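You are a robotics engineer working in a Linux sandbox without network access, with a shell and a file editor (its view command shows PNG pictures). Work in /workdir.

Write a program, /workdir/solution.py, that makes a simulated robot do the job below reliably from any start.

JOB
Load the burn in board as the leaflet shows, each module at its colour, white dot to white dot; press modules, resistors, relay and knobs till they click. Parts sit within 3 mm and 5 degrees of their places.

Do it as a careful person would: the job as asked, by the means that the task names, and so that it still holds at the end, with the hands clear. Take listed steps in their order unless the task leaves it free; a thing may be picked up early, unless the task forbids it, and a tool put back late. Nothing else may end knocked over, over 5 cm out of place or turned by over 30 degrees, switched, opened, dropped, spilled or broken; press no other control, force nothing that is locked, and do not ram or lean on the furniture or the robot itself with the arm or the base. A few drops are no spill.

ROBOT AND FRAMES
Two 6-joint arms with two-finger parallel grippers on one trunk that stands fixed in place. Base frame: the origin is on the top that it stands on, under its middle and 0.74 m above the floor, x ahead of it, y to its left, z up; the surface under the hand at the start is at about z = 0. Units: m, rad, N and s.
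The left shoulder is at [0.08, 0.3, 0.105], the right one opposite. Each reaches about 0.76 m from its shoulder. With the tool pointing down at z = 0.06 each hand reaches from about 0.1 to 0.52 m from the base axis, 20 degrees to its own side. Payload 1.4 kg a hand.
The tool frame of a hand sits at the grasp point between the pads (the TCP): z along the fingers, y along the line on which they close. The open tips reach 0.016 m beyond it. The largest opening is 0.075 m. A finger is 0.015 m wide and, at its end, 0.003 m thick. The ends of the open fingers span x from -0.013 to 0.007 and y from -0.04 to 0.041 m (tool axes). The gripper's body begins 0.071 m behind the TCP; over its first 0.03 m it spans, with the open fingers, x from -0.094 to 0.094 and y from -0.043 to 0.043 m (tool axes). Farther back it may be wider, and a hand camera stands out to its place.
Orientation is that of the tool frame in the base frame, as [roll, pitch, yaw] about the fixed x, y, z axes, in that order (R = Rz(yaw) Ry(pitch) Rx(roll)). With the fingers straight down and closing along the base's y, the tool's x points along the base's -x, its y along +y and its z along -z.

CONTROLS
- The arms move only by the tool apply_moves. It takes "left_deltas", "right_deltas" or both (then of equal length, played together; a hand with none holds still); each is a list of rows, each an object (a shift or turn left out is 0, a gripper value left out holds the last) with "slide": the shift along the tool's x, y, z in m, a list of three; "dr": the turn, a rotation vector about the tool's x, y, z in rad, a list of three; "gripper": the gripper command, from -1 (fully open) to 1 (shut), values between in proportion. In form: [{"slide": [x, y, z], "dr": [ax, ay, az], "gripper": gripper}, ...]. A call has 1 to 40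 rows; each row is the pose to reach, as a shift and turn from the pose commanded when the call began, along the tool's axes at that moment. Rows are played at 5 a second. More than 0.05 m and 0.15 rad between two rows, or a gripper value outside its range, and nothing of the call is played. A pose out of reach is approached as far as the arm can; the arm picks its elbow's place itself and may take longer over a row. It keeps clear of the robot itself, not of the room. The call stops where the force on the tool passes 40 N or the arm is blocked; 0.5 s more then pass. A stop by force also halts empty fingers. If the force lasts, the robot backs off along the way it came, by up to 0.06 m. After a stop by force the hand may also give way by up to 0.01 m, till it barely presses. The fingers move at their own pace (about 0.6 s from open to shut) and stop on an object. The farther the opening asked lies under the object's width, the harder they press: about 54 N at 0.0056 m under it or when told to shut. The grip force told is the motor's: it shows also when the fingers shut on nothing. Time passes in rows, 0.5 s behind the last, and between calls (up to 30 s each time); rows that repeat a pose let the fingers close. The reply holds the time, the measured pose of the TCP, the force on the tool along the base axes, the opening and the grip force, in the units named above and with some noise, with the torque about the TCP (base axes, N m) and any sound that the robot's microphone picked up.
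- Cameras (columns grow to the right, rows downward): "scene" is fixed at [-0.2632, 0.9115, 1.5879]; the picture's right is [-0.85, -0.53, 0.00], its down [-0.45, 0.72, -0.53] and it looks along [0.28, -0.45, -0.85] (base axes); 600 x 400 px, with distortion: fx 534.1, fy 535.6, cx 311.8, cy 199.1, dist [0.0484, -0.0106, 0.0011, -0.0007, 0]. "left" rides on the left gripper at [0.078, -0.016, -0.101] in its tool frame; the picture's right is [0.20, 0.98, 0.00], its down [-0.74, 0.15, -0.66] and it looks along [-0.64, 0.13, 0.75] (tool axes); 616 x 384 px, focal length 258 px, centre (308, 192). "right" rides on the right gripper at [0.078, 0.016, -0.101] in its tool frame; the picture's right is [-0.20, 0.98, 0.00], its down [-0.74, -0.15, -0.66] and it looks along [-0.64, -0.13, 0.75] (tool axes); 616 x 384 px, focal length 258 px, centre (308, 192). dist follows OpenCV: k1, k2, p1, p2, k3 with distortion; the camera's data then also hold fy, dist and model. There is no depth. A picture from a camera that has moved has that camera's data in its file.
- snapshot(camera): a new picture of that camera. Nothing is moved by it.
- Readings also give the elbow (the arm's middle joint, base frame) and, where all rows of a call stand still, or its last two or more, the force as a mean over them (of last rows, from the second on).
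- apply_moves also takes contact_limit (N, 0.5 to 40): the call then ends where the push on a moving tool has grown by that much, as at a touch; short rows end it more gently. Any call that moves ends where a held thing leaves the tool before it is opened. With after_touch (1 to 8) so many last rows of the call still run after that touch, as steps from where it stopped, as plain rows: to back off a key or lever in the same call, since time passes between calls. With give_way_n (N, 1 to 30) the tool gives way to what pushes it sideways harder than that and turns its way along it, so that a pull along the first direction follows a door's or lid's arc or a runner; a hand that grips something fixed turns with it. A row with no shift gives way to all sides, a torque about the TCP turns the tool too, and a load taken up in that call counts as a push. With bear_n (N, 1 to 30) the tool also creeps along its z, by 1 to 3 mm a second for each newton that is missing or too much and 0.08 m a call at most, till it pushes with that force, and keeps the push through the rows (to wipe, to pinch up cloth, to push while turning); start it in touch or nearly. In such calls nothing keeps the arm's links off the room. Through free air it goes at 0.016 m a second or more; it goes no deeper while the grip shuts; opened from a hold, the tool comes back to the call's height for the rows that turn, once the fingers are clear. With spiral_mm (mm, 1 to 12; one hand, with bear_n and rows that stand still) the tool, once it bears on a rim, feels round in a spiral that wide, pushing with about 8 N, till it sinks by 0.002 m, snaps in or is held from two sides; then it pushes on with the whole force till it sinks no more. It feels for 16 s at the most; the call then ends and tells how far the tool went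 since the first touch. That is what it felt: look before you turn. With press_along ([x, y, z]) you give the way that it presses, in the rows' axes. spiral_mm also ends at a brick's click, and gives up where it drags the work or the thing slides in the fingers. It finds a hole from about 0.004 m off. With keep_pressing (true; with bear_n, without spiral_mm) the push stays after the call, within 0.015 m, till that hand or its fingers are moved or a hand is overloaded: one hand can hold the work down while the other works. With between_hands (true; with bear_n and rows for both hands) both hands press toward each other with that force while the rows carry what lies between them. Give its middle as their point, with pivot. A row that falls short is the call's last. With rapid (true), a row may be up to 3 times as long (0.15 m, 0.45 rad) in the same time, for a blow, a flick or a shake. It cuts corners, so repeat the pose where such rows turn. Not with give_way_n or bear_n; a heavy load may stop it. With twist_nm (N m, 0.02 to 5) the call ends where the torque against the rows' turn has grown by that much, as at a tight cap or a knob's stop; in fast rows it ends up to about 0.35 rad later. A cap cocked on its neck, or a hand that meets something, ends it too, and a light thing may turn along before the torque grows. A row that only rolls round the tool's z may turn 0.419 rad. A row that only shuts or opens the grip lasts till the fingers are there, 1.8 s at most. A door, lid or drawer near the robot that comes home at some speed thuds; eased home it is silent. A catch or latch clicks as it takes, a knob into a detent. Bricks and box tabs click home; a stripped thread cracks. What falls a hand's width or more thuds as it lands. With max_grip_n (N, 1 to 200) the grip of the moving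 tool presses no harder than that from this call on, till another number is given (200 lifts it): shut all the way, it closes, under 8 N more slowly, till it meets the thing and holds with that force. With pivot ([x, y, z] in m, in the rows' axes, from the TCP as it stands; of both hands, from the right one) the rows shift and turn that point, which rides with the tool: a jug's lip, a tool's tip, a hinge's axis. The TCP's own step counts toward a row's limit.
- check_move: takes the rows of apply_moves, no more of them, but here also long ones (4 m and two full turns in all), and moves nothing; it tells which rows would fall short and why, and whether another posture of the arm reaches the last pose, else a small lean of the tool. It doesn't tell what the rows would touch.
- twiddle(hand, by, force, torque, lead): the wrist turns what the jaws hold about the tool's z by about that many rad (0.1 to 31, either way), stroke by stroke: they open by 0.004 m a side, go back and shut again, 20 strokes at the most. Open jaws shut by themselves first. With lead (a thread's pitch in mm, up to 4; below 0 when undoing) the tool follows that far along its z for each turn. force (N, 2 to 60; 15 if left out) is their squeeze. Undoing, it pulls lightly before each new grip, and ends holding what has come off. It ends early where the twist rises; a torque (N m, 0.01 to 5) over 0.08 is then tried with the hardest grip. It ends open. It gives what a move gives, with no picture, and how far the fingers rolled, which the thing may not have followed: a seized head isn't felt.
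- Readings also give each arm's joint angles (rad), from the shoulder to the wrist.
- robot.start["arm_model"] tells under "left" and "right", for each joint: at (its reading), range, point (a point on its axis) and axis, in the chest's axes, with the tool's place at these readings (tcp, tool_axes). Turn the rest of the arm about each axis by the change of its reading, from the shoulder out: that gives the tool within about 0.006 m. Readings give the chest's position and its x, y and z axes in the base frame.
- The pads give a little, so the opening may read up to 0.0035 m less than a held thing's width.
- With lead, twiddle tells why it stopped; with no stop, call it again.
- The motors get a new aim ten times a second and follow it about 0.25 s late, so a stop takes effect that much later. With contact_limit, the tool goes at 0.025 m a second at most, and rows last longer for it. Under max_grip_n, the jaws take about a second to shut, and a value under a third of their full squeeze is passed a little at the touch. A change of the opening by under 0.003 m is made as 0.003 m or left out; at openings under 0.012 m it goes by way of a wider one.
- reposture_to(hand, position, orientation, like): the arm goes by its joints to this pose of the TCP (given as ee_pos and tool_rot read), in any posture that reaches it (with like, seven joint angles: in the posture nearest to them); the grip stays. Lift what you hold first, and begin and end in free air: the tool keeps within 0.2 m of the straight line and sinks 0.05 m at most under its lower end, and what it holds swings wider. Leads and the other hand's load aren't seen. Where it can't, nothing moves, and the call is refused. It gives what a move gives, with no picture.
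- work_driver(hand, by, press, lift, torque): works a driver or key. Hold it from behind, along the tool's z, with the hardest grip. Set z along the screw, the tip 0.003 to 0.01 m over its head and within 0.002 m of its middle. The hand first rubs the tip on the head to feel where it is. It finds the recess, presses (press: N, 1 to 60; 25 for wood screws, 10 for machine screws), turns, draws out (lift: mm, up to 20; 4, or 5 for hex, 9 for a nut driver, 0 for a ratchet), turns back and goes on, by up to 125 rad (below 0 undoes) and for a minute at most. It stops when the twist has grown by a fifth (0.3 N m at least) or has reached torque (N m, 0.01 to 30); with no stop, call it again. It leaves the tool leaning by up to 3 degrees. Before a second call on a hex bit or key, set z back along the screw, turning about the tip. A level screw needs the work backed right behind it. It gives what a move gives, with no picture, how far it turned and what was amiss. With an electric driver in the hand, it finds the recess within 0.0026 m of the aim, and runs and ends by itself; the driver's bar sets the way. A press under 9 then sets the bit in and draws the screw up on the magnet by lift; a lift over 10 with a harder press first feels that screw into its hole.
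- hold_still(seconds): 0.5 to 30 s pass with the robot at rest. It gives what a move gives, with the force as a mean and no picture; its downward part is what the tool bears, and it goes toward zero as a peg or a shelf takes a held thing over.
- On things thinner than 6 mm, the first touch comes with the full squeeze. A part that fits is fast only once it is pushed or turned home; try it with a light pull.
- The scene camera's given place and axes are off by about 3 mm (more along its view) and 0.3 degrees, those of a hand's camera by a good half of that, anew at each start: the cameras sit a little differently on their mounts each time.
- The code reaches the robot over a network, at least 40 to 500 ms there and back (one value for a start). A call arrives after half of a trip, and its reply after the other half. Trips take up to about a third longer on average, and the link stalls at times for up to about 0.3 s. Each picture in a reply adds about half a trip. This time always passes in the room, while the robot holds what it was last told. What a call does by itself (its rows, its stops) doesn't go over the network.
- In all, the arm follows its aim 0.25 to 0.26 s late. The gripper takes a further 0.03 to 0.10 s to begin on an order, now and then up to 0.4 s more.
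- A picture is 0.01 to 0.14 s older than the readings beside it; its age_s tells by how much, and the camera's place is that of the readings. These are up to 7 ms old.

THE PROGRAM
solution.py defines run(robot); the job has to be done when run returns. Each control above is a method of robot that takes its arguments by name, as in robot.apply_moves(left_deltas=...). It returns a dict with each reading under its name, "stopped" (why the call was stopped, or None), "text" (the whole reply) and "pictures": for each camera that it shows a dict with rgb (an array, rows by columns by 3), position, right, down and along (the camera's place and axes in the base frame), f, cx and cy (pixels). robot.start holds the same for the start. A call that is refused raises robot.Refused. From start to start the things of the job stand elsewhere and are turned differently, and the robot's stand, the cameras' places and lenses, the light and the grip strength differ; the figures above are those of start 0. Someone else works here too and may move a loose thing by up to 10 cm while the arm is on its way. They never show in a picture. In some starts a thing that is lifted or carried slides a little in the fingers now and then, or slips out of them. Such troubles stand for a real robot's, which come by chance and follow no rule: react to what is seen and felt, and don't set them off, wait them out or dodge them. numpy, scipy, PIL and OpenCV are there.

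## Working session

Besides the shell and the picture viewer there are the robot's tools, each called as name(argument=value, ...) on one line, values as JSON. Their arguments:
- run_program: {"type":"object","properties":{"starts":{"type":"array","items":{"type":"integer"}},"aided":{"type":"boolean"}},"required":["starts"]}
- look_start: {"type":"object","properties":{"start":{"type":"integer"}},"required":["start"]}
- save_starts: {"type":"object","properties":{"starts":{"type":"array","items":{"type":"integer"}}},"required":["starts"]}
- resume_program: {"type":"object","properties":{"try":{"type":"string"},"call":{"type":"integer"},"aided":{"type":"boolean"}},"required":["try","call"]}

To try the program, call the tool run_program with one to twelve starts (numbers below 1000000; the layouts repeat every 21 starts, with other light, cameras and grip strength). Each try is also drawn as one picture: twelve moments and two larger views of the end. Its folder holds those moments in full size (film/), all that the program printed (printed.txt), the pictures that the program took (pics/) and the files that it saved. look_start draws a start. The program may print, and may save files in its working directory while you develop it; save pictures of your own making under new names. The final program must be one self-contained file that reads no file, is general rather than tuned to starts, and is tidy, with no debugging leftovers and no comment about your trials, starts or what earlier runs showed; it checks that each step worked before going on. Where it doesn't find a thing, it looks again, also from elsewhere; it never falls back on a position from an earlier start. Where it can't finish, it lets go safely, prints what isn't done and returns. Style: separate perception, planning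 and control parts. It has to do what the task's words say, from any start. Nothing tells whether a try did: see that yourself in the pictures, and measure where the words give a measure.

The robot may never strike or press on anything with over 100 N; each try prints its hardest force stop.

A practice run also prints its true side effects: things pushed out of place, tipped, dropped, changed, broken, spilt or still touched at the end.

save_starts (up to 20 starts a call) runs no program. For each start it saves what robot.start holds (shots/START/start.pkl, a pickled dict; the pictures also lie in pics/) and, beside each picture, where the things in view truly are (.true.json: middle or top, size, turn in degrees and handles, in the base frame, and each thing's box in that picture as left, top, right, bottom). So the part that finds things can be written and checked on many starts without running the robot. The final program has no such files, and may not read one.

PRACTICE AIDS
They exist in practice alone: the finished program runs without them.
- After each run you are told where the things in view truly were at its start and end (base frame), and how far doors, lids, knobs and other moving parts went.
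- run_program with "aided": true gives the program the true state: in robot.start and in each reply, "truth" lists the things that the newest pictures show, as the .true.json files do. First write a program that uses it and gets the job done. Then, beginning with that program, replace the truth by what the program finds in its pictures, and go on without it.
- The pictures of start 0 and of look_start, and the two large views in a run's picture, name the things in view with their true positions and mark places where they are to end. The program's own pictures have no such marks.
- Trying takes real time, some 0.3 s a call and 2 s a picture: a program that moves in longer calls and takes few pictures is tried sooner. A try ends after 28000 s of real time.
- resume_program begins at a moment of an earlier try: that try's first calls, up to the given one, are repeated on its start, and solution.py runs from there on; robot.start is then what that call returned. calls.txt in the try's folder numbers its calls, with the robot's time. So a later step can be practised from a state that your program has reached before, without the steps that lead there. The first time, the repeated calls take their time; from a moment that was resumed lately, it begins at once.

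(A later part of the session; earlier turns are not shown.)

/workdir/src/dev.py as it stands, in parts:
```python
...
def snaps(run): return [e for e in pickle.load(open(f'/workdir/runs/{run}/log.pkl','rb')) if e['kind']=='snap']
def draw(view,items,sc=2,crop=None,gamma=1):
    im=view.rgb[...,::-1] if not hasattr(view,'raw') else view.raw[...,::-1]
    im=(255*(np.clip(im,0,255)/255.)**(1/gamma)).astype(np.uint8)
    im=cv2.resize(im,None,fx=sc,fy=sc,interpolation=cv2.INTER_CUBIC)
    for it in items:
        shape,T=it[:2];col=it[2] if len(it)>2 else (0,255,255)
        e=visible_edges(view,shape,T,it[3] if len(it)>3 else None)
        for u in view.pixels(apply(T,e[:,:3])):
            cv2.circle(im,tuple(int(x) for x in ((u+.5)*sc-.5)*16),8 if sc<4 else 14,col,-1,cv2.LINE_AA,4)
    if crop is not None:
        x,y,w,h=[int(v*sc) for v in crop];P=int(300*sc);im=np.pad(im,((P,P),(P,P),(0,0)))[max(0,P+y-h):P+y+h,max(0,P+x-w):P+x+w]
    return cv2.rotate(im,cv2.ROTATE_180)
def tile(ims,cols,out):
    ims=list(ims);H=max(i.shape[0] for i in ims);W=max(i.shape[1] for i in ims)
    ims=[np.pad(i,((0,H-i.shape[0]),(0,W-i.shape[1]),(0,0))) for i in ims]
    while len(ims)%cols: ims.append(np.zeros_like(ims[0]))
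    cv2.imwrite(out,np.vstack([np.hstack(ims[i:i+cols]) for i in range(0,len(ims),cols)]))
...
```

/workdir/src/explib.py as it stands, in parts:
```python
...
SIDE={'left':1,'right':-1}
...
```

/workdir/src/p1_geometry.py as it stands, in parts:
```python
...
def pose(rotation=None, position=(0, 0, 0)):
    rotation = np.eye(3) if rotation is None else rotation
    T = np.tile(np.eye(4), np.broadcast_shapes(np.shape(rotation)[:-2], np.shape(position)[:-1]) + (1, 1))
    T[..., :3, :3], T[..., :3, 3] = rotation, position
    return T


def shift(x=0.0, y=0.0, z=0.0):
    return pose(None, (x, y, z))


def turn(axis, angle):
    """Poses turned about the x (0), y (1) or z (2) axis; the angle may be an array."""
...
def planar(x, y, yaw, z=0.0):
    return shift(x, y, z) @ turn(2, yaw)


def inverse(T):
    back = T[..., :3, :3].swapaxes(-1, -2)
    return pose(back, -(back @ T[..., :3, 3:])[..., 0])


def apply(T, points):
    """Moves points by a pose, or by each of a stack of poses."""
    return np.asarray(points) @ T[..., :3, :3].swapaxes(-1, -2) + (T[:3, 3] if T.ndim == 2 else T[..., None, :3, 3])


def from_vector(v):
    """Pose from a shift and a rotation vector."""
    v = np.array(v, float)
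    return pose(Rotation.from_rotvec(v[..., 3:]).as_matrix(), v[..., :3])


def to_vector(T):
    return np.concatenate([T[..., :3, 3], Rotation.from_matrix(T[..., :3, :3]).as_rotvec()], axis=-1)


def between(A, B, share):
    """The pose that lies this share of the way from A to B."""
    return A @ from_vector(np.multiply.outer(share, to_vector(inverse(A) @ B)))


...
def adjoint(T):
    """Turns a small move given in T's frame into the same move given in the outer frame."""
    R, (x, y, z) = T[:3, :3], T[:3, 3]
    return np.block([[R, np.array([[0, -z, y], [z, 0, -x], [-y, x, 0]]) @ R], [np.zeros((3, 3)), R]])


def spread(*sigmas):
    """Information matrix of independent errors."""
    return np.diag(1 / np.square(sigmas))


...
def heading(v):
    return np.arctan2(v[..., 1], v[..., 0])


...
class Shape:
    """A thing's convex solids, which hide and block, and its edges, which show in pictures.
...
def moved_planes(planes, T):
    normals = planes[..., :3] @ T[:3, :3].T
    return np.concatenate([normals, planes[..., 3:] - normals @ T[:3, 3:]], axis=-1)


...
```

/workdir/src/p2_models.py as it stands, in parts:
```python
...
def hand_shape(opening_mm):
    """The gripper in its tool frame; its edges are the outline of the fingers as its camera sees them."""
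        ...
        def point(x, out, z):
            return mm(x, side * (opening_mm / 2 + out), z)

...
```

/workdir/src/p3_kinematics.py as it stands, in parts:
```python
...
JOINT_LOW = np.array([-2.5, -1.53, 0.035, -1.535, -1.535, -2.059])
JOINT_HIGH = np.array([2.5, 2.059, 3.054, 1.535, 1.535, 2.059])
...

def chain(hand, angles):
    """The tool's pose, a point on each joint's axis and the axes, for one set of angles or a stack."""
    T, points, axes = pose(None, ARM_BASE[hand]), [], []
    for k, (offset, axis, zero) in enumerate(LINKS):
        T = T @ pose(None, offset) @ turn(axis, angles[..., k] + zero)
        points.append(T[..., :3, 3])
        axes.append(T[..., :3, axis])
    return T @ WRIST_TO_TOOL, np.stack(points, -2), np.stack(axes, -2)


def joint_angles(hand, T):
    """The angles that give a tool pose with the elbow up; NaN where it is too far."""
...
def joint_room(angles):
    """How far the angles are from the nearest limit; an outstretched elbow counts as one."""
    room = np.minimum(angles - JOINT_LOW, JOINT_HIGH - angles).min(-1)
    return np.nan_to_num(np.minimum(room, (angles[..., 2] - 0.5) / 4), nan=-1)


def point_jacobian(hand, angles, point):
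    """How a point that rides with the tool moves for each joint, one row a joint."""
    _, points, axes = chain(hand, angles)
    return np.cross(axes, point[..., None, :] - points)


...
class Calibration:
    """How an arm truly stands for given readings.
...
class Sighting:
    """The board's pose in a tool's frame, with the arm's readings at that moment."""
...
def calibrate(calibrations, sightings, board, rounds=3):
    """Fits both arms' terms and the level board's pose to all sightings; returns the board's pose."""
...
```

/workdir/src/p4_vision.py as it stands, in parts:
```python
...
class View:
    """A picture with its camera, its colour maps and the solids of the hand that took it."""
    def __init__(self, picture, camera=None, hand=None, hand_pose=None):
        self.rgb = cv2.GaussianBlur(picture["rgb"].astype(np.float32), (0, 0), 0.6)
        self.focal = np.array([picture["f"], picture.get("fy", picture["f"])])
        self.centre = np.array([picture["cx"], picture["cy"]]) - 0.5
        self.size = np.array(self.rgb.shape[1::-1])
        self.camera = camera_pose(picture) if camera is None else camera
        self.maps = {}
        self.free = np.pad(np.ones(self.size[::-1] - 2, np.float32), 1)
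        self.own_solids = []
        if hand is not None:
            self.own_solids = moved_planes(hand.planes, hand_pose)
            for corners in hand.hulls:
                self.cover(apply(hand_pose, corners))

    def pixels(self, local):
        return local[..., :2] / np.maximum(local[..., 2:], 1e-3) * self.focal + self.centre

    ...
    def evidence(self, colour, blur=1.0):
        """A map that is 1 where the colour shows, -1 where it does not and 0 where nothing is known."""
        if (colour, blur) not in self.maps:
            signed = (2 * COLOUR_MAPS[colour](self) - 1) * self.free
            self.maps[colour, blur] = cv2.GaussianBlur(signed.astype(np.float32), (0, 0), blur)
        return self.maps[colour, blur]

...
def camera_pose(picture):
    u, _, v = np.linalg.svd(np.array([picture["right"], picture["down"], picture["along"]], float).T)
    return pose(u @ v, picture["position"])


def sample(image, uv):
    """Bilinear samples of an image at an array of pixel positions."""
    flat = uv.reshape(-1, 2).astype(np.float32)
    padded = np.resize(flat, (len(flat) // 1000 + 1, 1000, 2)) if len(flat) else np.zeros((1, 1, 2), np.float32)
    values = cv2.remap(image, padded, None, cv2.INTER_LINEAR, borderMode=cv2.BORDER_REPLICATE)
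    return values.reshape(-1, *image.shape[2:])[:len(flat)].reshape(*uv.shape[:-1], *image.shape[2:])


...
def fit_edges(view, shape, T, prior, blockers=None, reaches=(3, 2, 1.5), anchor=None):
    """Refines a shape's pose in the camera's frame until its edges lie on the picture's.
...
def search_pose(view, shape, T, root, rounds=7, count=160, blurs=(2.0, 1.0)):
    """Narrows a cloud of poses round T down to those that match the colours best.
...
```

```bash
cd /workdir; cat > src/p6_paths.py <<'E'


# ======================================================================================
# Planning: clearance, routes and places to look from
# ======================================================================================

class Terrain:
    """How high things stand, on a grid of 1 mm, and the same with everything widened by a margin."""

    CORNER = np.array([-0.15, -0.8])
    CELLS = np.array([1000, 1600])

    def __init__(self, ground=None):
        self.heights = np.zeros(self.CELLS, np.float32) if ground is None else ground.heights.copy()
        self.widened = {}

    def add(self, shape, T):
        for corners, planes in zip(shape.hulls, moved_planes(shape.planes, T)):
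            corners = apply(T, corners)
            cells = np.round((corners[:, :2] - self.CORNER) / MM).astype(np.int32)
            low, high = np.clip(cells.min(0), 0, self.CELLS - 1), np.clip(cells.max(0) + 1, 1, self.CELLS)
            inside = np.zeros(high - low, np.uint8)
            cv2.fillConvexPoly(inside, cv2.convexHull(np.ascontiguousarray((cells - low)[:, ::-1], np.int32)), 1)
            x, y = (np.arange(a, b) * MM + origin for a, b, origin in zip(low, high, self.CORNER))
            top = np.full(inside.shape, corners[:, 2].max())
            for a, b, c, d in planes[(planes[:, 2] > 0.1) & (planes[:, 2] < 0.9999)]:
                top = np.minimum(top, -(a * x[:, None] + b * y + d) / c)
            window = self.heights[low[0]:high[0], low[1]:high[1]]
            np.maximum(window, top * inside, out=window, casting="unsafe")
        self.widened = {}
        return self

    def height(self, points, margin_mm=0):
        """The greatest height within an even number of millimetres of each point."""
        if margin_mm not in self.widened:
            start = max((m for m in self.widened if m < margin_mm), default=0)
            heights = self.widened.get(start, self.heights)
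            for element in (cv2.MORPH_RECT, cv2.MORPH_CROSS):
                heights = cv2.dilate(heights, cv2.getStructuringElement(element, (3, 3)), iterations=(margin_mm - start) // 2)
            self.widened[margin_mm] = heights
        cells = np.clip(np.nan_to_num((points[..., :2] - self.CORNER) / MM + 0.5), 0, self.CELLS - 1).astype(np.int32)
        return self.widened[margin_mm][cells[..., 0], cells[..., 1]]

    def clears(self, points, beside_mm, above_mm):
        """Whether all points of each set keep these distances from everything."""
        return (points[..., 2] > self.height(points, beside_mm) + above_mm * MM).all(-1)


def surface_points(corners, spacing):
    """Points all over a convex solid, about this far apart."""
    points = [corners]
    for a, b, c in corners[ConvexHull(corners).simplices]:
        n = int(max(np.linalg.norm(b - a), np.linalg.norm(c - a), np.linalg.norm(c - b)) / spacing * 1.5) + 1
        u, v = (np.array(np.triu_indices(n + 1)) / n)[..., None]
        points.append(a + u * (b - a) + (1 - v) * (c - a))
    points = np.vstack(points)
    return points[np.unique(np.round(points / spacing), axis=0, return_index=True)[1]]


@lru_cache(maxsize=None)
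def hand_points(hand, opening_mm):
    """Points on the fingers' ends, and points on the rest of the hand with its camera."""
    tip_a, root_a, base_a, tip_b, root_b, base_b, body = hand_shape(opening_mm).hulls
    camera = apply(CAMERA_MOUNT[hand], mm(*itertools.product((-21, 21), (-21, 21), (-23, 2))))
    ends = np.vstack([surface_points(tip, 4 * MM) for tip in (tip_a, tip_b)])
    rest = [surface_points(solid, 13 * MM) for solid in (root_a, base_a, root_b, base_b, body, camera)]
    return ends, np.vstack(rest)


@lru_cache(maxsize=None)
def part_points(kind):
    return np.vstack([surface_points(corners, 6 * MM) for corners in kind.shape.hulls])


# Room to keep, in mm: beside and above the fingers' ends, then beside and above the rest of the hand.
TIGHT, SNUG, ROOMY, FREE = (2, 1, 6, 3), (4, 1, 10, 4), (6, 4, 12, 8), (16, 15, 20, 18)


@dataclass
class Outfit:
    """What an arm moves about: its hand at an opening and the points, in the tool's frame, of what it holds."""
    calibration: Calibration
    opening: float = WIDEST
    load: np.ndarray = field(default_factory=lambda: np.zeros((0, 3)))

    def clears(self, terrain, angles, room, tools=None):
        """For a stack of joint angles: whether they are allowed and leave this room."""
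        hand = self.calibration.hand
        good = joint_room(angles) > 0.01
        tools = self.calibration.tool(angles) if tools is None else tools
        ends, rest = hand_points(hand, round(self.opening / MM))
        joints = chain(hand, angles)[1]
        wrist = np.stack([joints[:, 3], joints[:, 4], (joints[:, 2] + joints[:, 3] * 2) / 3,
                          (tools @ (-0.044, 0, -0.12, 1))[:, :3]], axis=1)
        good[good] = terrain.clears(wrist[good], 50, 45)
        good[good] = terrain.clears(apply(tools[good], np.vstack([ends, self.load])), *room[:2])
        good[good] = terrain.clears(apply(tools[good], rest), *room[2:])
        return good


def effort(angles):
    """A measure of how long a change of the joint angles takes."""
    return np.linalg.norm(angles * (1.3, 1.3, 1.0, 0.7, 0.7, 0.6), axis=-1)


def joint_line(a, b, step=0.02):
    return np.linspace(a, b, int(effort(b - a) / step) + 2)


def tool_line(calibration, start, end, step=2 * MM):
    """Joint angles along the straight way between two tool poses."""
    distance, angle = gap(start, end)
    return calibration.angles(between(start, end, np.linspace(0, 1, int(max(distance, angle * 0.15) / step) + 2)))


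def raised(calibration, angles):
    """Poses above the given one, some drawn in as well, each tipped no more than the wrist needs."""
    tool = calibration.tool(angles)
    frame = pose(turn(2, angles[0])[:3, :3], tool[:3, 3])
    options = [angles]
    for lift, back in [(0.02, 0), (0.04, 0), (0.07, 0), (0.11, 0), (0.16, 0), (0.05, 0.06), (0.1, 0.12), (0.15, 0.2)]:
        tips = np.array([0, 8, -8, 16, -16, 24, 32, 45]) * DEG
        solved = calibration.angles(frame @ shift(-back, 0, lift) @ turn(1, -tips) @ inverse(frame) @ tool)
        options += list(solved[joint_room(solved) > 0.03][:1])
    return options


def plan_route(terrain, outfit, start, goal):
    """A short clear way between two sets of joint angles, closely spaced, or None."""
    corners = mm((0, -40, 15), (0, 40, 15), (-94, 0, -60), (94, 0, -90))
    ends = [apply(outfit.calibration.tool(a), corners) for a in (start, goal)]

    def is_clear(a, b):
        line = joint_line(a, b)
        tools = outfit.calibration.tool(line)
        away = np.minimum(*(np.linalg.norm(apply(tools, corners) - end, axis=2).max(1) for end in ends))
        return all(outfit.clears(terrain, line[part], room, tools[part]).all() for room, part in
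                   ((FREE, away >= 0.04), (ROOMY, (away >= 0.018) & (away < 0.04)), (TIGHT, (away > 0.006) & (away < 0.018))))

    firsts = [a for a in raised(outfit.calibration, start) if is_clear(start, a)]
    lasts = [a for a in raised(outfit.calibration, goal) if is_clear(a, goal)]
    routes = [np.array([start, a, b, goal]) for a in firsts for b in lasts]
    routes.sort(key=lambda route: effort(np.diff(route, axis=0)).sum())
    for route in routes:
        if is_clear(route[1], route[2]):
            return np.vstack([joint_line(a, b) for a, b in zip(route, route[1:])])
    return None


class Lookouts:
    """Postures of one arm from which its camera looks down on the bench."""

    def __init__(self, hand, view):
        rng = np.random.default_rng(1)
        angles = rng.uniform((-1.5, -0.7, 0.6, 0.3, -0.8, -1.95), (1.5, 1.2, 2.3, 1.45, 0.8, 1.95), (60000, 6))
        tools = chain(hand, angles)[0]
        cameras = tools @ CAMERA_MOUNT[hand]
        x, y, z = tools[:, :3, 3].T
        good = (z > 0.06) & (z < 0.33) & (x > 0.1) & (y * SIDE[hand] > -0.08) & (y * SIDE[hand] < 0.56)
        good &= (tools[:, 2, 2] < -0.6) & (cameras[:, 2, 2] < -0.45)
        self.angles = angles[good][:2500]
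        self.view = view
        self.zone = cv2.erode(view.free, np.ones((21, 21)))

    def detail(self, calibration, points, normal=UP):
        """Pixels per mm with which each posture sees each point of a face; 0 where it does not."""
        cameras = calibration.tool(self.angles) @ CAMERA_MOUNT[calibration.hand]
        local = apply(inverse(cameras), points).astype(np.float32)
        distance = np.linalg.norm(local, axis=2)
        facing = -np.einsum("vpi,vi->vp", local, normal @ cameras[:, :3, :3]) / distance
        shown = sample(self.zone, self.view.pixels(local)) * (local[..., 2] > 0.05) * (facing > 0.45)
        return shown * self.view.focal[0] * MM / distance * np.sqrt(np.maximum(facing, 0))
E
cat > src/p8_arm.py <<'E'


# ======================================================================================
# Control: one arm
# ======================================================================================

class Trouble(Exception):
    """A step did not go as planned."""


def read_pose(reply, hand):
    return pose(Rotation.from_euler("xyz", reply[hand + "_tool_rot"]).as_matrix(), reply[hand + "_ee_pos"])


class Arm:
    """Moves one arm through its joints, making up for their friction and their softness."""

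    STIFFNESS = np.array([80.0, 80, 80, 10, 10, 10])
    JERK = np.array([2.0, 3, 3, 2.5, 2.5, 2.5]) * 1e-3
    BACKLASH = 3e-3

    def __init__(self, robot, hand):
        self.robot, self.hand = robot, hand
        self.calibration = Calibration(hand)
        self.friction = np.array([6.5, 17, 16, 12.5, 13, 10.5]) * 1e-3
        self.sag = np.array([0, -2, -3, 0, 0, 0]) * 1e-3
        self.angles = joint_angles(hand, read_pose(robot.start, hand))
        self.sense = np.zeros(6)
        self.command = None
        self.mounts = []
        self.mount = CAMERA_MOUNT[hand]
        self.clicks = 0
        self.read(robot.start)

    @property
    def tool(self):
        return self.calibration.tool(self.angles, self.sense)

    def read(self, reply, by_way_of=()):
        self.reading = read_pose(reply, self.hand)
        for angles in [*by_way_of, joint_angles(self.hand, self.reading)]:
            self.sense = np.clip(self.sense + (angles - self.angles) / self.BACKLASH, -1, 1)
            self.angles = angles
        self.opening = reply[self.hand + "_opening"]
        self.force = np.array(reply.get(self.hand + "_mean force", reply[self.hand + "_ft_force"]))
        self.clicks += any("click" in str(value) for name, value in reply.items() if "sound" in name)

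    def snapshot(self):
        """A picture from the hand's camera."""
        picture = self.robot.snapshot(camera=self.hand)["pictures"][self.hand]
        told = camera_pose(picture)
        self.mounts.append(to_vector(inverse(self.reading @ CAMERA_MOUNT[self.hand]) @ told))
        given = CAMERA_MOUNT[self.hand] @ from_vector(np.median(self.mounts, axis=0))
        return HandView(picture, self, joint_angles(self.hand, told @ inverse(given)))

    def take_command(self):
        """Sets the commanded pose to the present one, so that it is known. The hand must be in free air."""
        reading = chain(self.hand, np.clip(self.angles, JOINT_LOW + 0.02, JOINT_HIGH - 0.02))[0]
        self.read(self.robot.reposture_to(hand=self.hand, position=reading[:3, 3].tolist(),
                                          orientation=Rotation.from_matrix(reading[:3, :3]).as_euler("xyz").tolist()))
        self.command = joint_angles(self.hand, reading)

    def send(self, commands, opening=None, by_way_of=()):
        """Plays a row for each set of commanded joint angles."""
        commands = np.clip(commands, JOINT_LOW + 0.003, JOINT_HIGH - 0.003)
        for first in range(0, len(commands), 40):
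            batch = commands[first:first + 40]
            moves = to_vector(inverse(chain(self.hand, self.command)[0]) @ chain(self.hand, batch)[0])
            rows = [{"slide": move[:3].tolist(), "dr": move[3:].tolist()} for move in moves]
            if opening is not None:
                rows[0]["gripper"] = float(np.clip(1 - 2 * opening / WIDEST, -1, 1))
            reply = self.robot.apply_moves(**{self.hand + "_deltas": rows})
            short = [value for name, value in reply.items() if "out of reach" in name]
            if reply["stopped"] or short:
                self.read(reply)
                self.command = self.angles.copy()
                raise Trouble(f"the {self.hand} arm stopped: {reply['stopped'] or short}")
            self.read(reply, by_way_of if first + 40 >= len(commands) else ())
            self.command = batch[-1]

    def lead(self, direction):
        """How far the command has to run ahead of the joints for them to turn this way."""
        return self.sag + self.friction * direction

    def follow(self, path, pace=1.0, opening=None, rest=1):
        """Goes along closely spaced joint angles and eases to a stop; a pace of 1 is the fastest."""
        directions, direction = [], np.zeros(6)
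        for step in np.diff(path, axis=0):
            share = np.abs(step) / max(np.abs(step).max(), 1e-9)
            direction = np.where(share > 0, np.sign(step) * np.minimum(share * 40, 1), direction)
            directions.append(direction)
        commands = path[1:] + self.lead(np.array(directions))
        commands = np.vstack([self.command, path[0] + self.lead(0.7 * directions[0]), commands])
        tools = chain(self.hand, commands)[0]
        distance, angle = gap(tools[:-1], tools[1:])
        planned = chain(self.hand, path)[0]
        travel, swing = gap(planned[:-1], planned[1:])
        slow = np.r_[0, np.maximum(travel / 0.04, swing / 0.12)] / pace
        rows = np.r_[0, np.cumsum(np.maximum(np.maximum(distance / 0.044, angle / 0.135), slow) + 1e-9)]
        braking = min(1.0, rows[-1] / 2)
        count = int(np.ceil(rows[-1] + braking))
        times = np.arange(1, count + 1) * (rows[-1] + braking) / count
        late = np.maximum(times - (rows[-1] - braking), 0)
        marks = times - late ** 2 / (4 * braking)
        commands = np.array([np.interp(marks, rows, joint) for joint in commands.T]).T
        self.send(np.vstack([commands, commands[[-1] * rest]]), opening, path[1:-1])

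    def nudge(self, change):
        """Turns some joints a little and leaves the others without strain."""
        direction = np.sign(change)
        change = change - self.calibration.terms[2] * (direction - self.sense) * np.abs(direction)
        ahead = (self.command - self.angles - self.sag) * direction
        lead = self.sag + direction * np.maximum(self.friction, ahead)
        self.send(np.tile(self.angles + change + lead, (2, 1)))

    def settle(self, target, points, tolerance, tries=6, upward=0.5):
        """Steers until points that ride with the tool are within tolerance of where the target puts them.

        Every joint that turns jerks a little, so each step uses only those that are worth it.
        """
        weights = np.array([1, 1, upward])
        lever = (self.tool @ (0, 0, -0.2, 1))[:3]
        for _ in range(tries):
            tool = self.tool
            now = apply(tool, points)
            miss = (apply(target, points) - now) * weights
            twist = to_vector(target @ inverse(tool))[3:] * 0.02
            if np.linalg.norm(miss, axis=1).max() < tolerance:
                return True
            J = (point_jacobian(self.hand, self.angles, now) * weights).swapaxes(1, 2).reshape(-1, 6)
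            J = np.vstack([J / len(points) ** 0.5, chain(self.hand, self.angles)[2].T * 0.02])
            wanted = np.r_[miss.ravel() / len(points) ** 0.5, twist]
            options = []
            for used in itertools.product((0, 1), repeat=6):
                change = np.linalg.solve((J * used).T @ (J * used) + np.eye(6) * 1e-4, (J * used).T @ wanted)
                left = np.square(wanted - J @ change).sum() + np.square(J * used * self.JERK).sum()
                options.append((left, change))
            self.nudge(min(options[1:], key=lambda option: option[0])[1])
        return False
E
python - <<'E'
s=open('/workdir/src/p3_kinematics.py').read()
s=s.replace('''

def chain(hand''','''CAMERA_MOUNT = {"left": from_vector([0.078, -0.016, -0.1012, -0.599, -0.4875, 1.304]),
                "right": from_vector([0.0777, 0.016, -0.102, -0.514, -0.632, 1.690])}


def chain(hand''',1)
open('/workdir/src/p3_kinematics.py','w').write(s)
E
sed -n 1,60p src/p4_vision.py | head -5
```

```text
# ======================================================================================
# Perception
# ======================================================================================
```

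```bash
cd /workdir; cat > src/p5_perceive.py <<'E'


class HandView(View):
    """A picture from a hand's camera, with the readings of its arm."""

    def __init__(self, picture, arm, angles):
        super().__init__(picture, hand=hand_shape(round(arm.opening / MM)), hand_pose=inverse(arm.mount))
        self.hand, self.angles, self.sense, self.opening = arm.hand, angles, arm.sense.copy(), arm.opening
        self.place(arm)

    def place(self, arm):
        """Takes the camera's pose from the arm's present calibration."""
        self.mount = arm.mount
        self.tool = arm.calibration.tool(self.angles, self.sense)
        self.camera = self.tool @ self.mount


def fit_mount(views):
    """Where the camera sits on the tool, from the outline of the open fingers in its pictures."""
    nominal = inverse(CAMERA_MOUNT[views[0].hand])
    prior = adjoint(nominal).T @ spread(*mm(2, 2, 2, 3, 3, 3)) @ adjoint(nominal)
    moves = []
    for view in views:
        bare, fingers = View(view.picture), Shape()
        fingers.edges = hand_shape(round(view.opening / MM, 1)).edges
        fits = [fit_edges(bare, fingers, nominal @ shift(x, y), prior, reaches=(9, 6, 4, 3, 2, 1.5), anchor=nominal)
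                for x, y in mm((0, 0), (0, -2), (0, 2), (-3, 0), (3, 0))]
        best = max(fits, key=lambda fit: fit.quality)
        if best.quality > 0.7:
            moves.append(to_vector(inverse(nominal) @ best.pose))
    return inverse(nominal @ from_vector(np.median(moves, axis=0))) if moves else inverse(nominal)


def bench_grid(cell):
    """Level points all over the bench, in rows along x and columns along y."""
    x, y = np.mgrid[-0.02:0.78:cell, -0.62:0.62:cell]
    return np.stack([x, y, 0 * x], axis=-1)


def from_above(view, colour, grid, height, blur=1.0):
    """A colour's evidence laid on a level grid at this height."""
    local = apply(inverse(view.camera), grid + height * UP)
    return sample(view.evidence(colour, blur), view.pixels(local)) * (local[..., 2] > 0.03)


def camera_doubt(T, shift_sigma, turn_sigma):
    """Moves in the frame of a thing, at T in the camera's frame, that stand for errors of the camera's pose."""
    return adjoint(inverse(T)) @ np.diag([shift_sigma] * 3 + [turn_sigma] * 3)


def fit_board(view, guess, blockers=None, reaches=(4, 3, 2, 1.5)):
    return fit_edges(view, BOARD, guess, spread(*[0.02] * 3, *[0.2] * 3), blockers, reaches)


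def board_is_sure(fit, least=120):
    return fit.quality > 0.62 and fit.count > least


def search_board(view, guess, slack, blockers=None):
    """Fits the board near a guess, in the camera's frame, that may be off by slack times a few millimetres."""
    root = np.hstack([np.diag([2 * MM, 2 * MM, 0, 0, 0, 0.006])[:, [0, 1, 5]], camera_doubt(guess, MM, 0.007)]) * slack
    rng, best = np.random.default_rng(0), fit_board(view, guess, blockers)
    for attempt in range(6):
        if best.quality > 0.72:
            break
        start = guess @ from_vector(root @ rng.standard_normal(9) * 0.7 * (attempt > 0))
        near = search_pose(view, BOARD, start, root, rounds=12, count=160, blurs=(5, 3, 2, 1))
        best = max(best, fit_board(view, near, blockers, (5, 4, 3, 2, 1.5, 1.5)), key=lambda fit: fit.quality)
    if slack > 2 and board_is_sure(best):
        others = [fit_board(view, best.pose @ shift(x), blockers, (2, 1.5)) for x in (COLUMNS[:2] - COLUMNS[1::-1])]
        best = max([best] + others, key=lambda fit: fit.quality)
    return best


def find_board(view):
    """Seeks the board all over the bench in one picture; gives its fit, or None."""
    cell, size = 6 * MM, 29
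    grid = bench_grid(cell)
    seen = {colour: from_above(view, colour, grid, BOARD_TOP, 2.0).astype(np.float32) for colour in BOARD.patches}
    peaks = []
    for yaw in np.arange(0, 360, 6) * DEG:
        score = 0
        for colour, patches in BOARD.patches.items():
            cells = np.round(apply(turn(2, yaw), patches[:, :3])[:, :2] / cell).astype(int) + size
            kernel = np.zeros((2 * size + 1, 2 * size + 1), np.float32)
            np.add.at(kernel, tuple(cells.T), 1)
            score = score + cv2.filter2D(seen[colour], -1, kernel, borderType=cv2.BORDER_CONSTANT)
        peaks.append((score.max(), *grid.reshape(-1, 3)[score.argmax(), :2], yaw))
    best = max(peaks)
    if best[0] < 0.12 * sum(len(patches) for patches in BOARD.patches.values()):
        return None
    opposite = max(peak for peak in peaks if np.cos(peak[3] - best[3]) < -0.9)
    fits = [search_board(view, inverse(view.camera) @ planar(x, y, yaw, BOARD_TOP), 4) for _, x, y, yaw in (best, opposite)]
    best = max(fits, key=lambda fit: fit.quality)
    return best if best.quality > 0.7 and best.count > 400 else None


def sighting(view, fit):
    """What a fit of the board tells about its arm, allowing for what the arm's model cannot hold."""
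    seen = view.mount @ fit.pose
    doubt = camera_doubt(seen, 0.4 * MM, 0.0015)
    covariance = 4 * np.linalg.inv(fit.information + spread(*[0.1] * 6)) + doubt @ doubt.T
    return Sighting(view.hand, view.angles, view.sense, seen, np.linalg.inv(np.linalg.cholesky(covariance)))
E
python - <<'E'
s=open('/workdir/src/p4_vision.py').read()
s=s.replace('''        self.rgb = cv2.GaussianBlur(''','''        self.picture = picture
        self.rgb = cv2.GaussianBlur(''')
open('/workdir/src/p4_vision.py','w').write(s)
s=open('/workdir/src/dev.py').read()
s=s.replace("im=view.rgb[...,::-1] if not hasattr(view,'raw') else view.raw[...,::-1]","im=view.picture['rgb'][...,::-1]")
open('/workdir/src/dev.py','w').write(s)
E
cat > tmp/fb.py <<'E'
import sys; sys.path.insert(0,'/workdir/src')
from dev import *
class A: pass
for run in ('004_start0','004_start9'):
  arms={h:A() for h in HANDS};V=[]
  for h,a in arms.items(): a.hand=h;a.mount=CAMERA_MOUNT[h];a.calibration=Calibration(h);a.sense=np.zeros(6);a.opening=.075
  for e in snaps(run):
    if e['tag']!='board': continue
    h=e['cam'];v=HandView(e['pic'],arms[h],joint_angles(h,read_pose(e['r'],h)));t=time.time();f=find_board(v);V.append((v,f))
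    print(h[0],'-' if f is None else '%.2f/%d'%(f.quality,f.count),'%.1fs'%(time.time()-t),end=' | ')
  for h in HANDS:
    t=time.time();arms[h].mount=fit_mount([v for v,f in V if v.hand==h][:5]);print(to_vector(inverse(CAMERA_MOUNT[h])@arms[h].mount)*1e3,time.time()-t)
  for v,f in V: v.place(arms[v.hand])
  S=[sighting(v,f) for v,f in V if f];v,f=next(x for x in V if x[1]);t=time.time()
  B=calibrate({h:arms[h].calibration for h in HANDS},S,v.camera@f.pose,5);print(time.time()-t,B[:3,3],heading(B[:3,0]))
  for h in HANDS: print((arms[h].calibration.terms*1e3).round(1))
  for v,f in V:
    v.place(arms[v.hand])
    if f: print((to_vector(inverse(B)@v.camera@f.pose)*1e3).round(1),end='')
v=HandView(V[3][0].picture,arms['left'],V[3][0].angles);w=HandView(V[20][0].picture,arms['right'],V[20][0].angles)
ims=[]
for v in (v,w):
    im=v.picture['rgb'][...,::-1].copy();im[v.free==0,2]+=60;ims.append(cv2.resize(cv2.rotate(im,cv2.ROTATE_180),None,fx=1.5,fy=1.5))
tile(ims,2,'tmp/a.png')
E
python tmp/fb.py
```

```text
l - 1.8s | l - 2.1s | l - 0.2s | l 0.85/1060 1.4s | l 0.86/1044 1.4s | l 0.83/910 1.3s | l 0.89/891 1.3s | l - 2.1s | l 0.87/1106 1.4s | l - 2.1s | l 0.87/1172 1.4s | l 0.87/1018 1.3s | l 0.87/1293 1.3s | l 0.84/784 1.8s | l 0.88/923 1.3s | l 0.89/1191 1.4s | r 0.86/896 1.3s | r 0.87/558 1.2s | r 0.88/968 1.3s | r 0.88/820 1.3s | r 0.84/708 1.4s | r - 2.2s | r - 0.2s | r 0.91/1080 1.4s | r 0.92/668 1.3s | r 0.88/848 1.3s | r - 1.8s | r 0.87/970 1.4s | r 0.85/779 1.5s | r 0.90/662 1.9s | r - 0.2s | r - 0.2s | [ 2.0504  1.4321  1.0176  0.3624  0.0592 -1.9766] 0.14250540733337402
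[ 0.5269 -0.5829  0.5585  0.584   0.2813  0.2893] 0.13772273063659668
0.14190435409545898 [0.3465 0.0592 0.02  ] -1.610180923846944
[[-41.7 -20.9   3.2 -52.1  11.2  35.3]
 [  0.    1.4   2.    9.7  12.9   0. ]
 [ -2.5  -1.   -1.   -1.   -2.   -1. ]
 [ -0.1  -0.2  -0.5   0.9  -0.5  -0.2]
 [  0.7   0.    0.1  -2.1  -0.6  -0.2]]
[[-32.2 -20.6  25.3  29.5 -19.  -72.7]
 [  0.    1.    1.9   8.    7.7   0. ]
 [ -2.5  -1.   -1.   -1.   -2.   -1. ]
 [  0.1   0.2  -0.2  -2.8  -2.8  -0.1]
 [ -0.3   0.3   0.3  -0.4   2.9  -0.2]]
[-0.9  0.6  0.5 -0.6  1.9  0.7][-0.   0.  -0.1 -1.7 -2.2  2.8][ 0.4  0.1  0.5  1.1  0.1 -6. ][-0.2  0.5 -0.4 -2.3 -0.2  2.5][ 0.2  0.3  0.1 -2.5 -2.8  0.8][-0.6  0.7 -0.2 -1.9  2.9  0.4][ 1.4 -1.6 -0.1 -1.6 -3.9 -0.8][ 0.8 -1.   0.2 -0.7 -2.5 -4.7][ 0.7 -0.5  0.1  2.4  0.6 -4.6][-0.4  0.2 -0.   1.2 -3.   1.7][-0.4  0.1 -0.3 -0.2 -1.1  2.1][-1.9 -1.3 -0.3 -1.9  3.   5.5][-0.4 -0.9  1.2  3.   2.1  3.4][ 0.9  0.5  0.5 -1.2  2.6 -2.9][-0.7 -1.  -0.  -3.6 -0.3  5.1][ 0.7  0.4 -0.4 -1.6  1.2 -2.1][-0.2 -1.   0.5 -4.4 -0.7  4.6][ 0.7  1.4  0.5 -0.1  2.3 -3.7][ 0.3  1.  -0.3 -6.4 -1.2 -3.2][-1.5 -1.3 -0.2 -2.2  2.1  4.6][ 0.8  1.5  0.1  1.5  0.6 -3.3][ 0.2  0.1 -0.4 -3.8  0.9 -2.2]l - 2.0s | l 0.87/1103 1.3s | l - 1.9s | l - 1.9s | l 0.91/971 1.2s | l 0.86/951 1.2s | l - 1.9s | l - 1.9s | l 0.91/1021 1.1s | l 0.82/952 1.5s | l - 2.1s | l 0.88/742 1.6s | l 0.88/1264 1.7s | l - 2.5s | l 0.89/767 1.6s | l 0.91/733 1.3s | r 0.86/961 1.3s | r - 2.1s | r - 2.2s | r 0.84/1055 1.4s | r 0.85/1176 1.4s | r 0.86/1105 1.4s | r 0.82/1070 1.4s | r 0.90/1113 1.4s | r - 2.0s | r - 2.1s | r 0.87/1086 1.5s | r - 2.1s | r 0.83/993 2.0s | r - 2.2s | r 0.87/997 2.0s | r - 2.1s | [-1.0592  1.2958 -0.7856 -0.6037  0.0678  0.8752] 0.1477680206298828
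[ 0.5648 -0.4486  1.5321 -0.0788 -0.272  -1.025 ] 0.14701557159423828
0.14630866050720215 [ 0.3603 -0.0271  0.02  ] -1.5670849301839085
[[  1.8 -23.5  -0.4 -61.6  -3.6 -36.2]
 [  0.    1.9   1.9   8.5   5.3   0. ]
 [ -2.5  -1.   -1.   -1.   -2.   -1. ]
 [ -0.    0.   -0.5   2.3  -2.2   0. ]
 [ -0.1  -0.    0.4  -2.2   0.7   0.1]]
[[-10.3 -22.8  14.8 -70.8  32.8 -59.8]
 [  0.    1.5   0.6   2.1   7.5   0. ]
 [ -2.5  -1.   -1.   -1.   -2.   -1. ]
 [  0.   -0.    0.   -4.8  -4.7  -0. ]
 [ -0.4   0.1   0.2   2.9  -1.1   0. ]]
[-0.3  0.3  0.3 -1.7  1.1 -3.6][-0.3  0.6 -0.1 -2.3 -3.   4.4][ 0.7  0.2  0.5 -1.4  0.8 -5.6][-0.3  0.2 -0.  -4.6 -2.3  3.4][-0.2 -0.4  0.3 -0.4 -1.5 -2.3][ 1.4 -1.2  0.4 -3.2 -4.4 -2.9][ 0.6 -1.2  0.2 -4.6 -1.  -3.8][-0.5  1.   0.1 -3.8 -2.   4.1][-0.7  0.3 -0.8 -4.5  1.3  3.3][-0.8 -0.7 -0.2 -5.1  0.7  2.6][-1.1 -0.2  0.5 -5.   0.6  3.6][ 0.8  0.1 -0.6  0.5  3.2 -2. ][ 0.2 -0.  -0.5 -2.   0.4 -2.6][-0.7 -0.2  0.4 -0.8  3.3  0.5][-1.   0.2  0.7 -5.1  1.2  5.7][ 1.4  1.   0.2  0.8  0.5 -2.7][ 0.9  0.7 -0.1  0.9  1.1 -4.3][-0.  -0.5  0.1 -1.1 -0.2  2.6]
```

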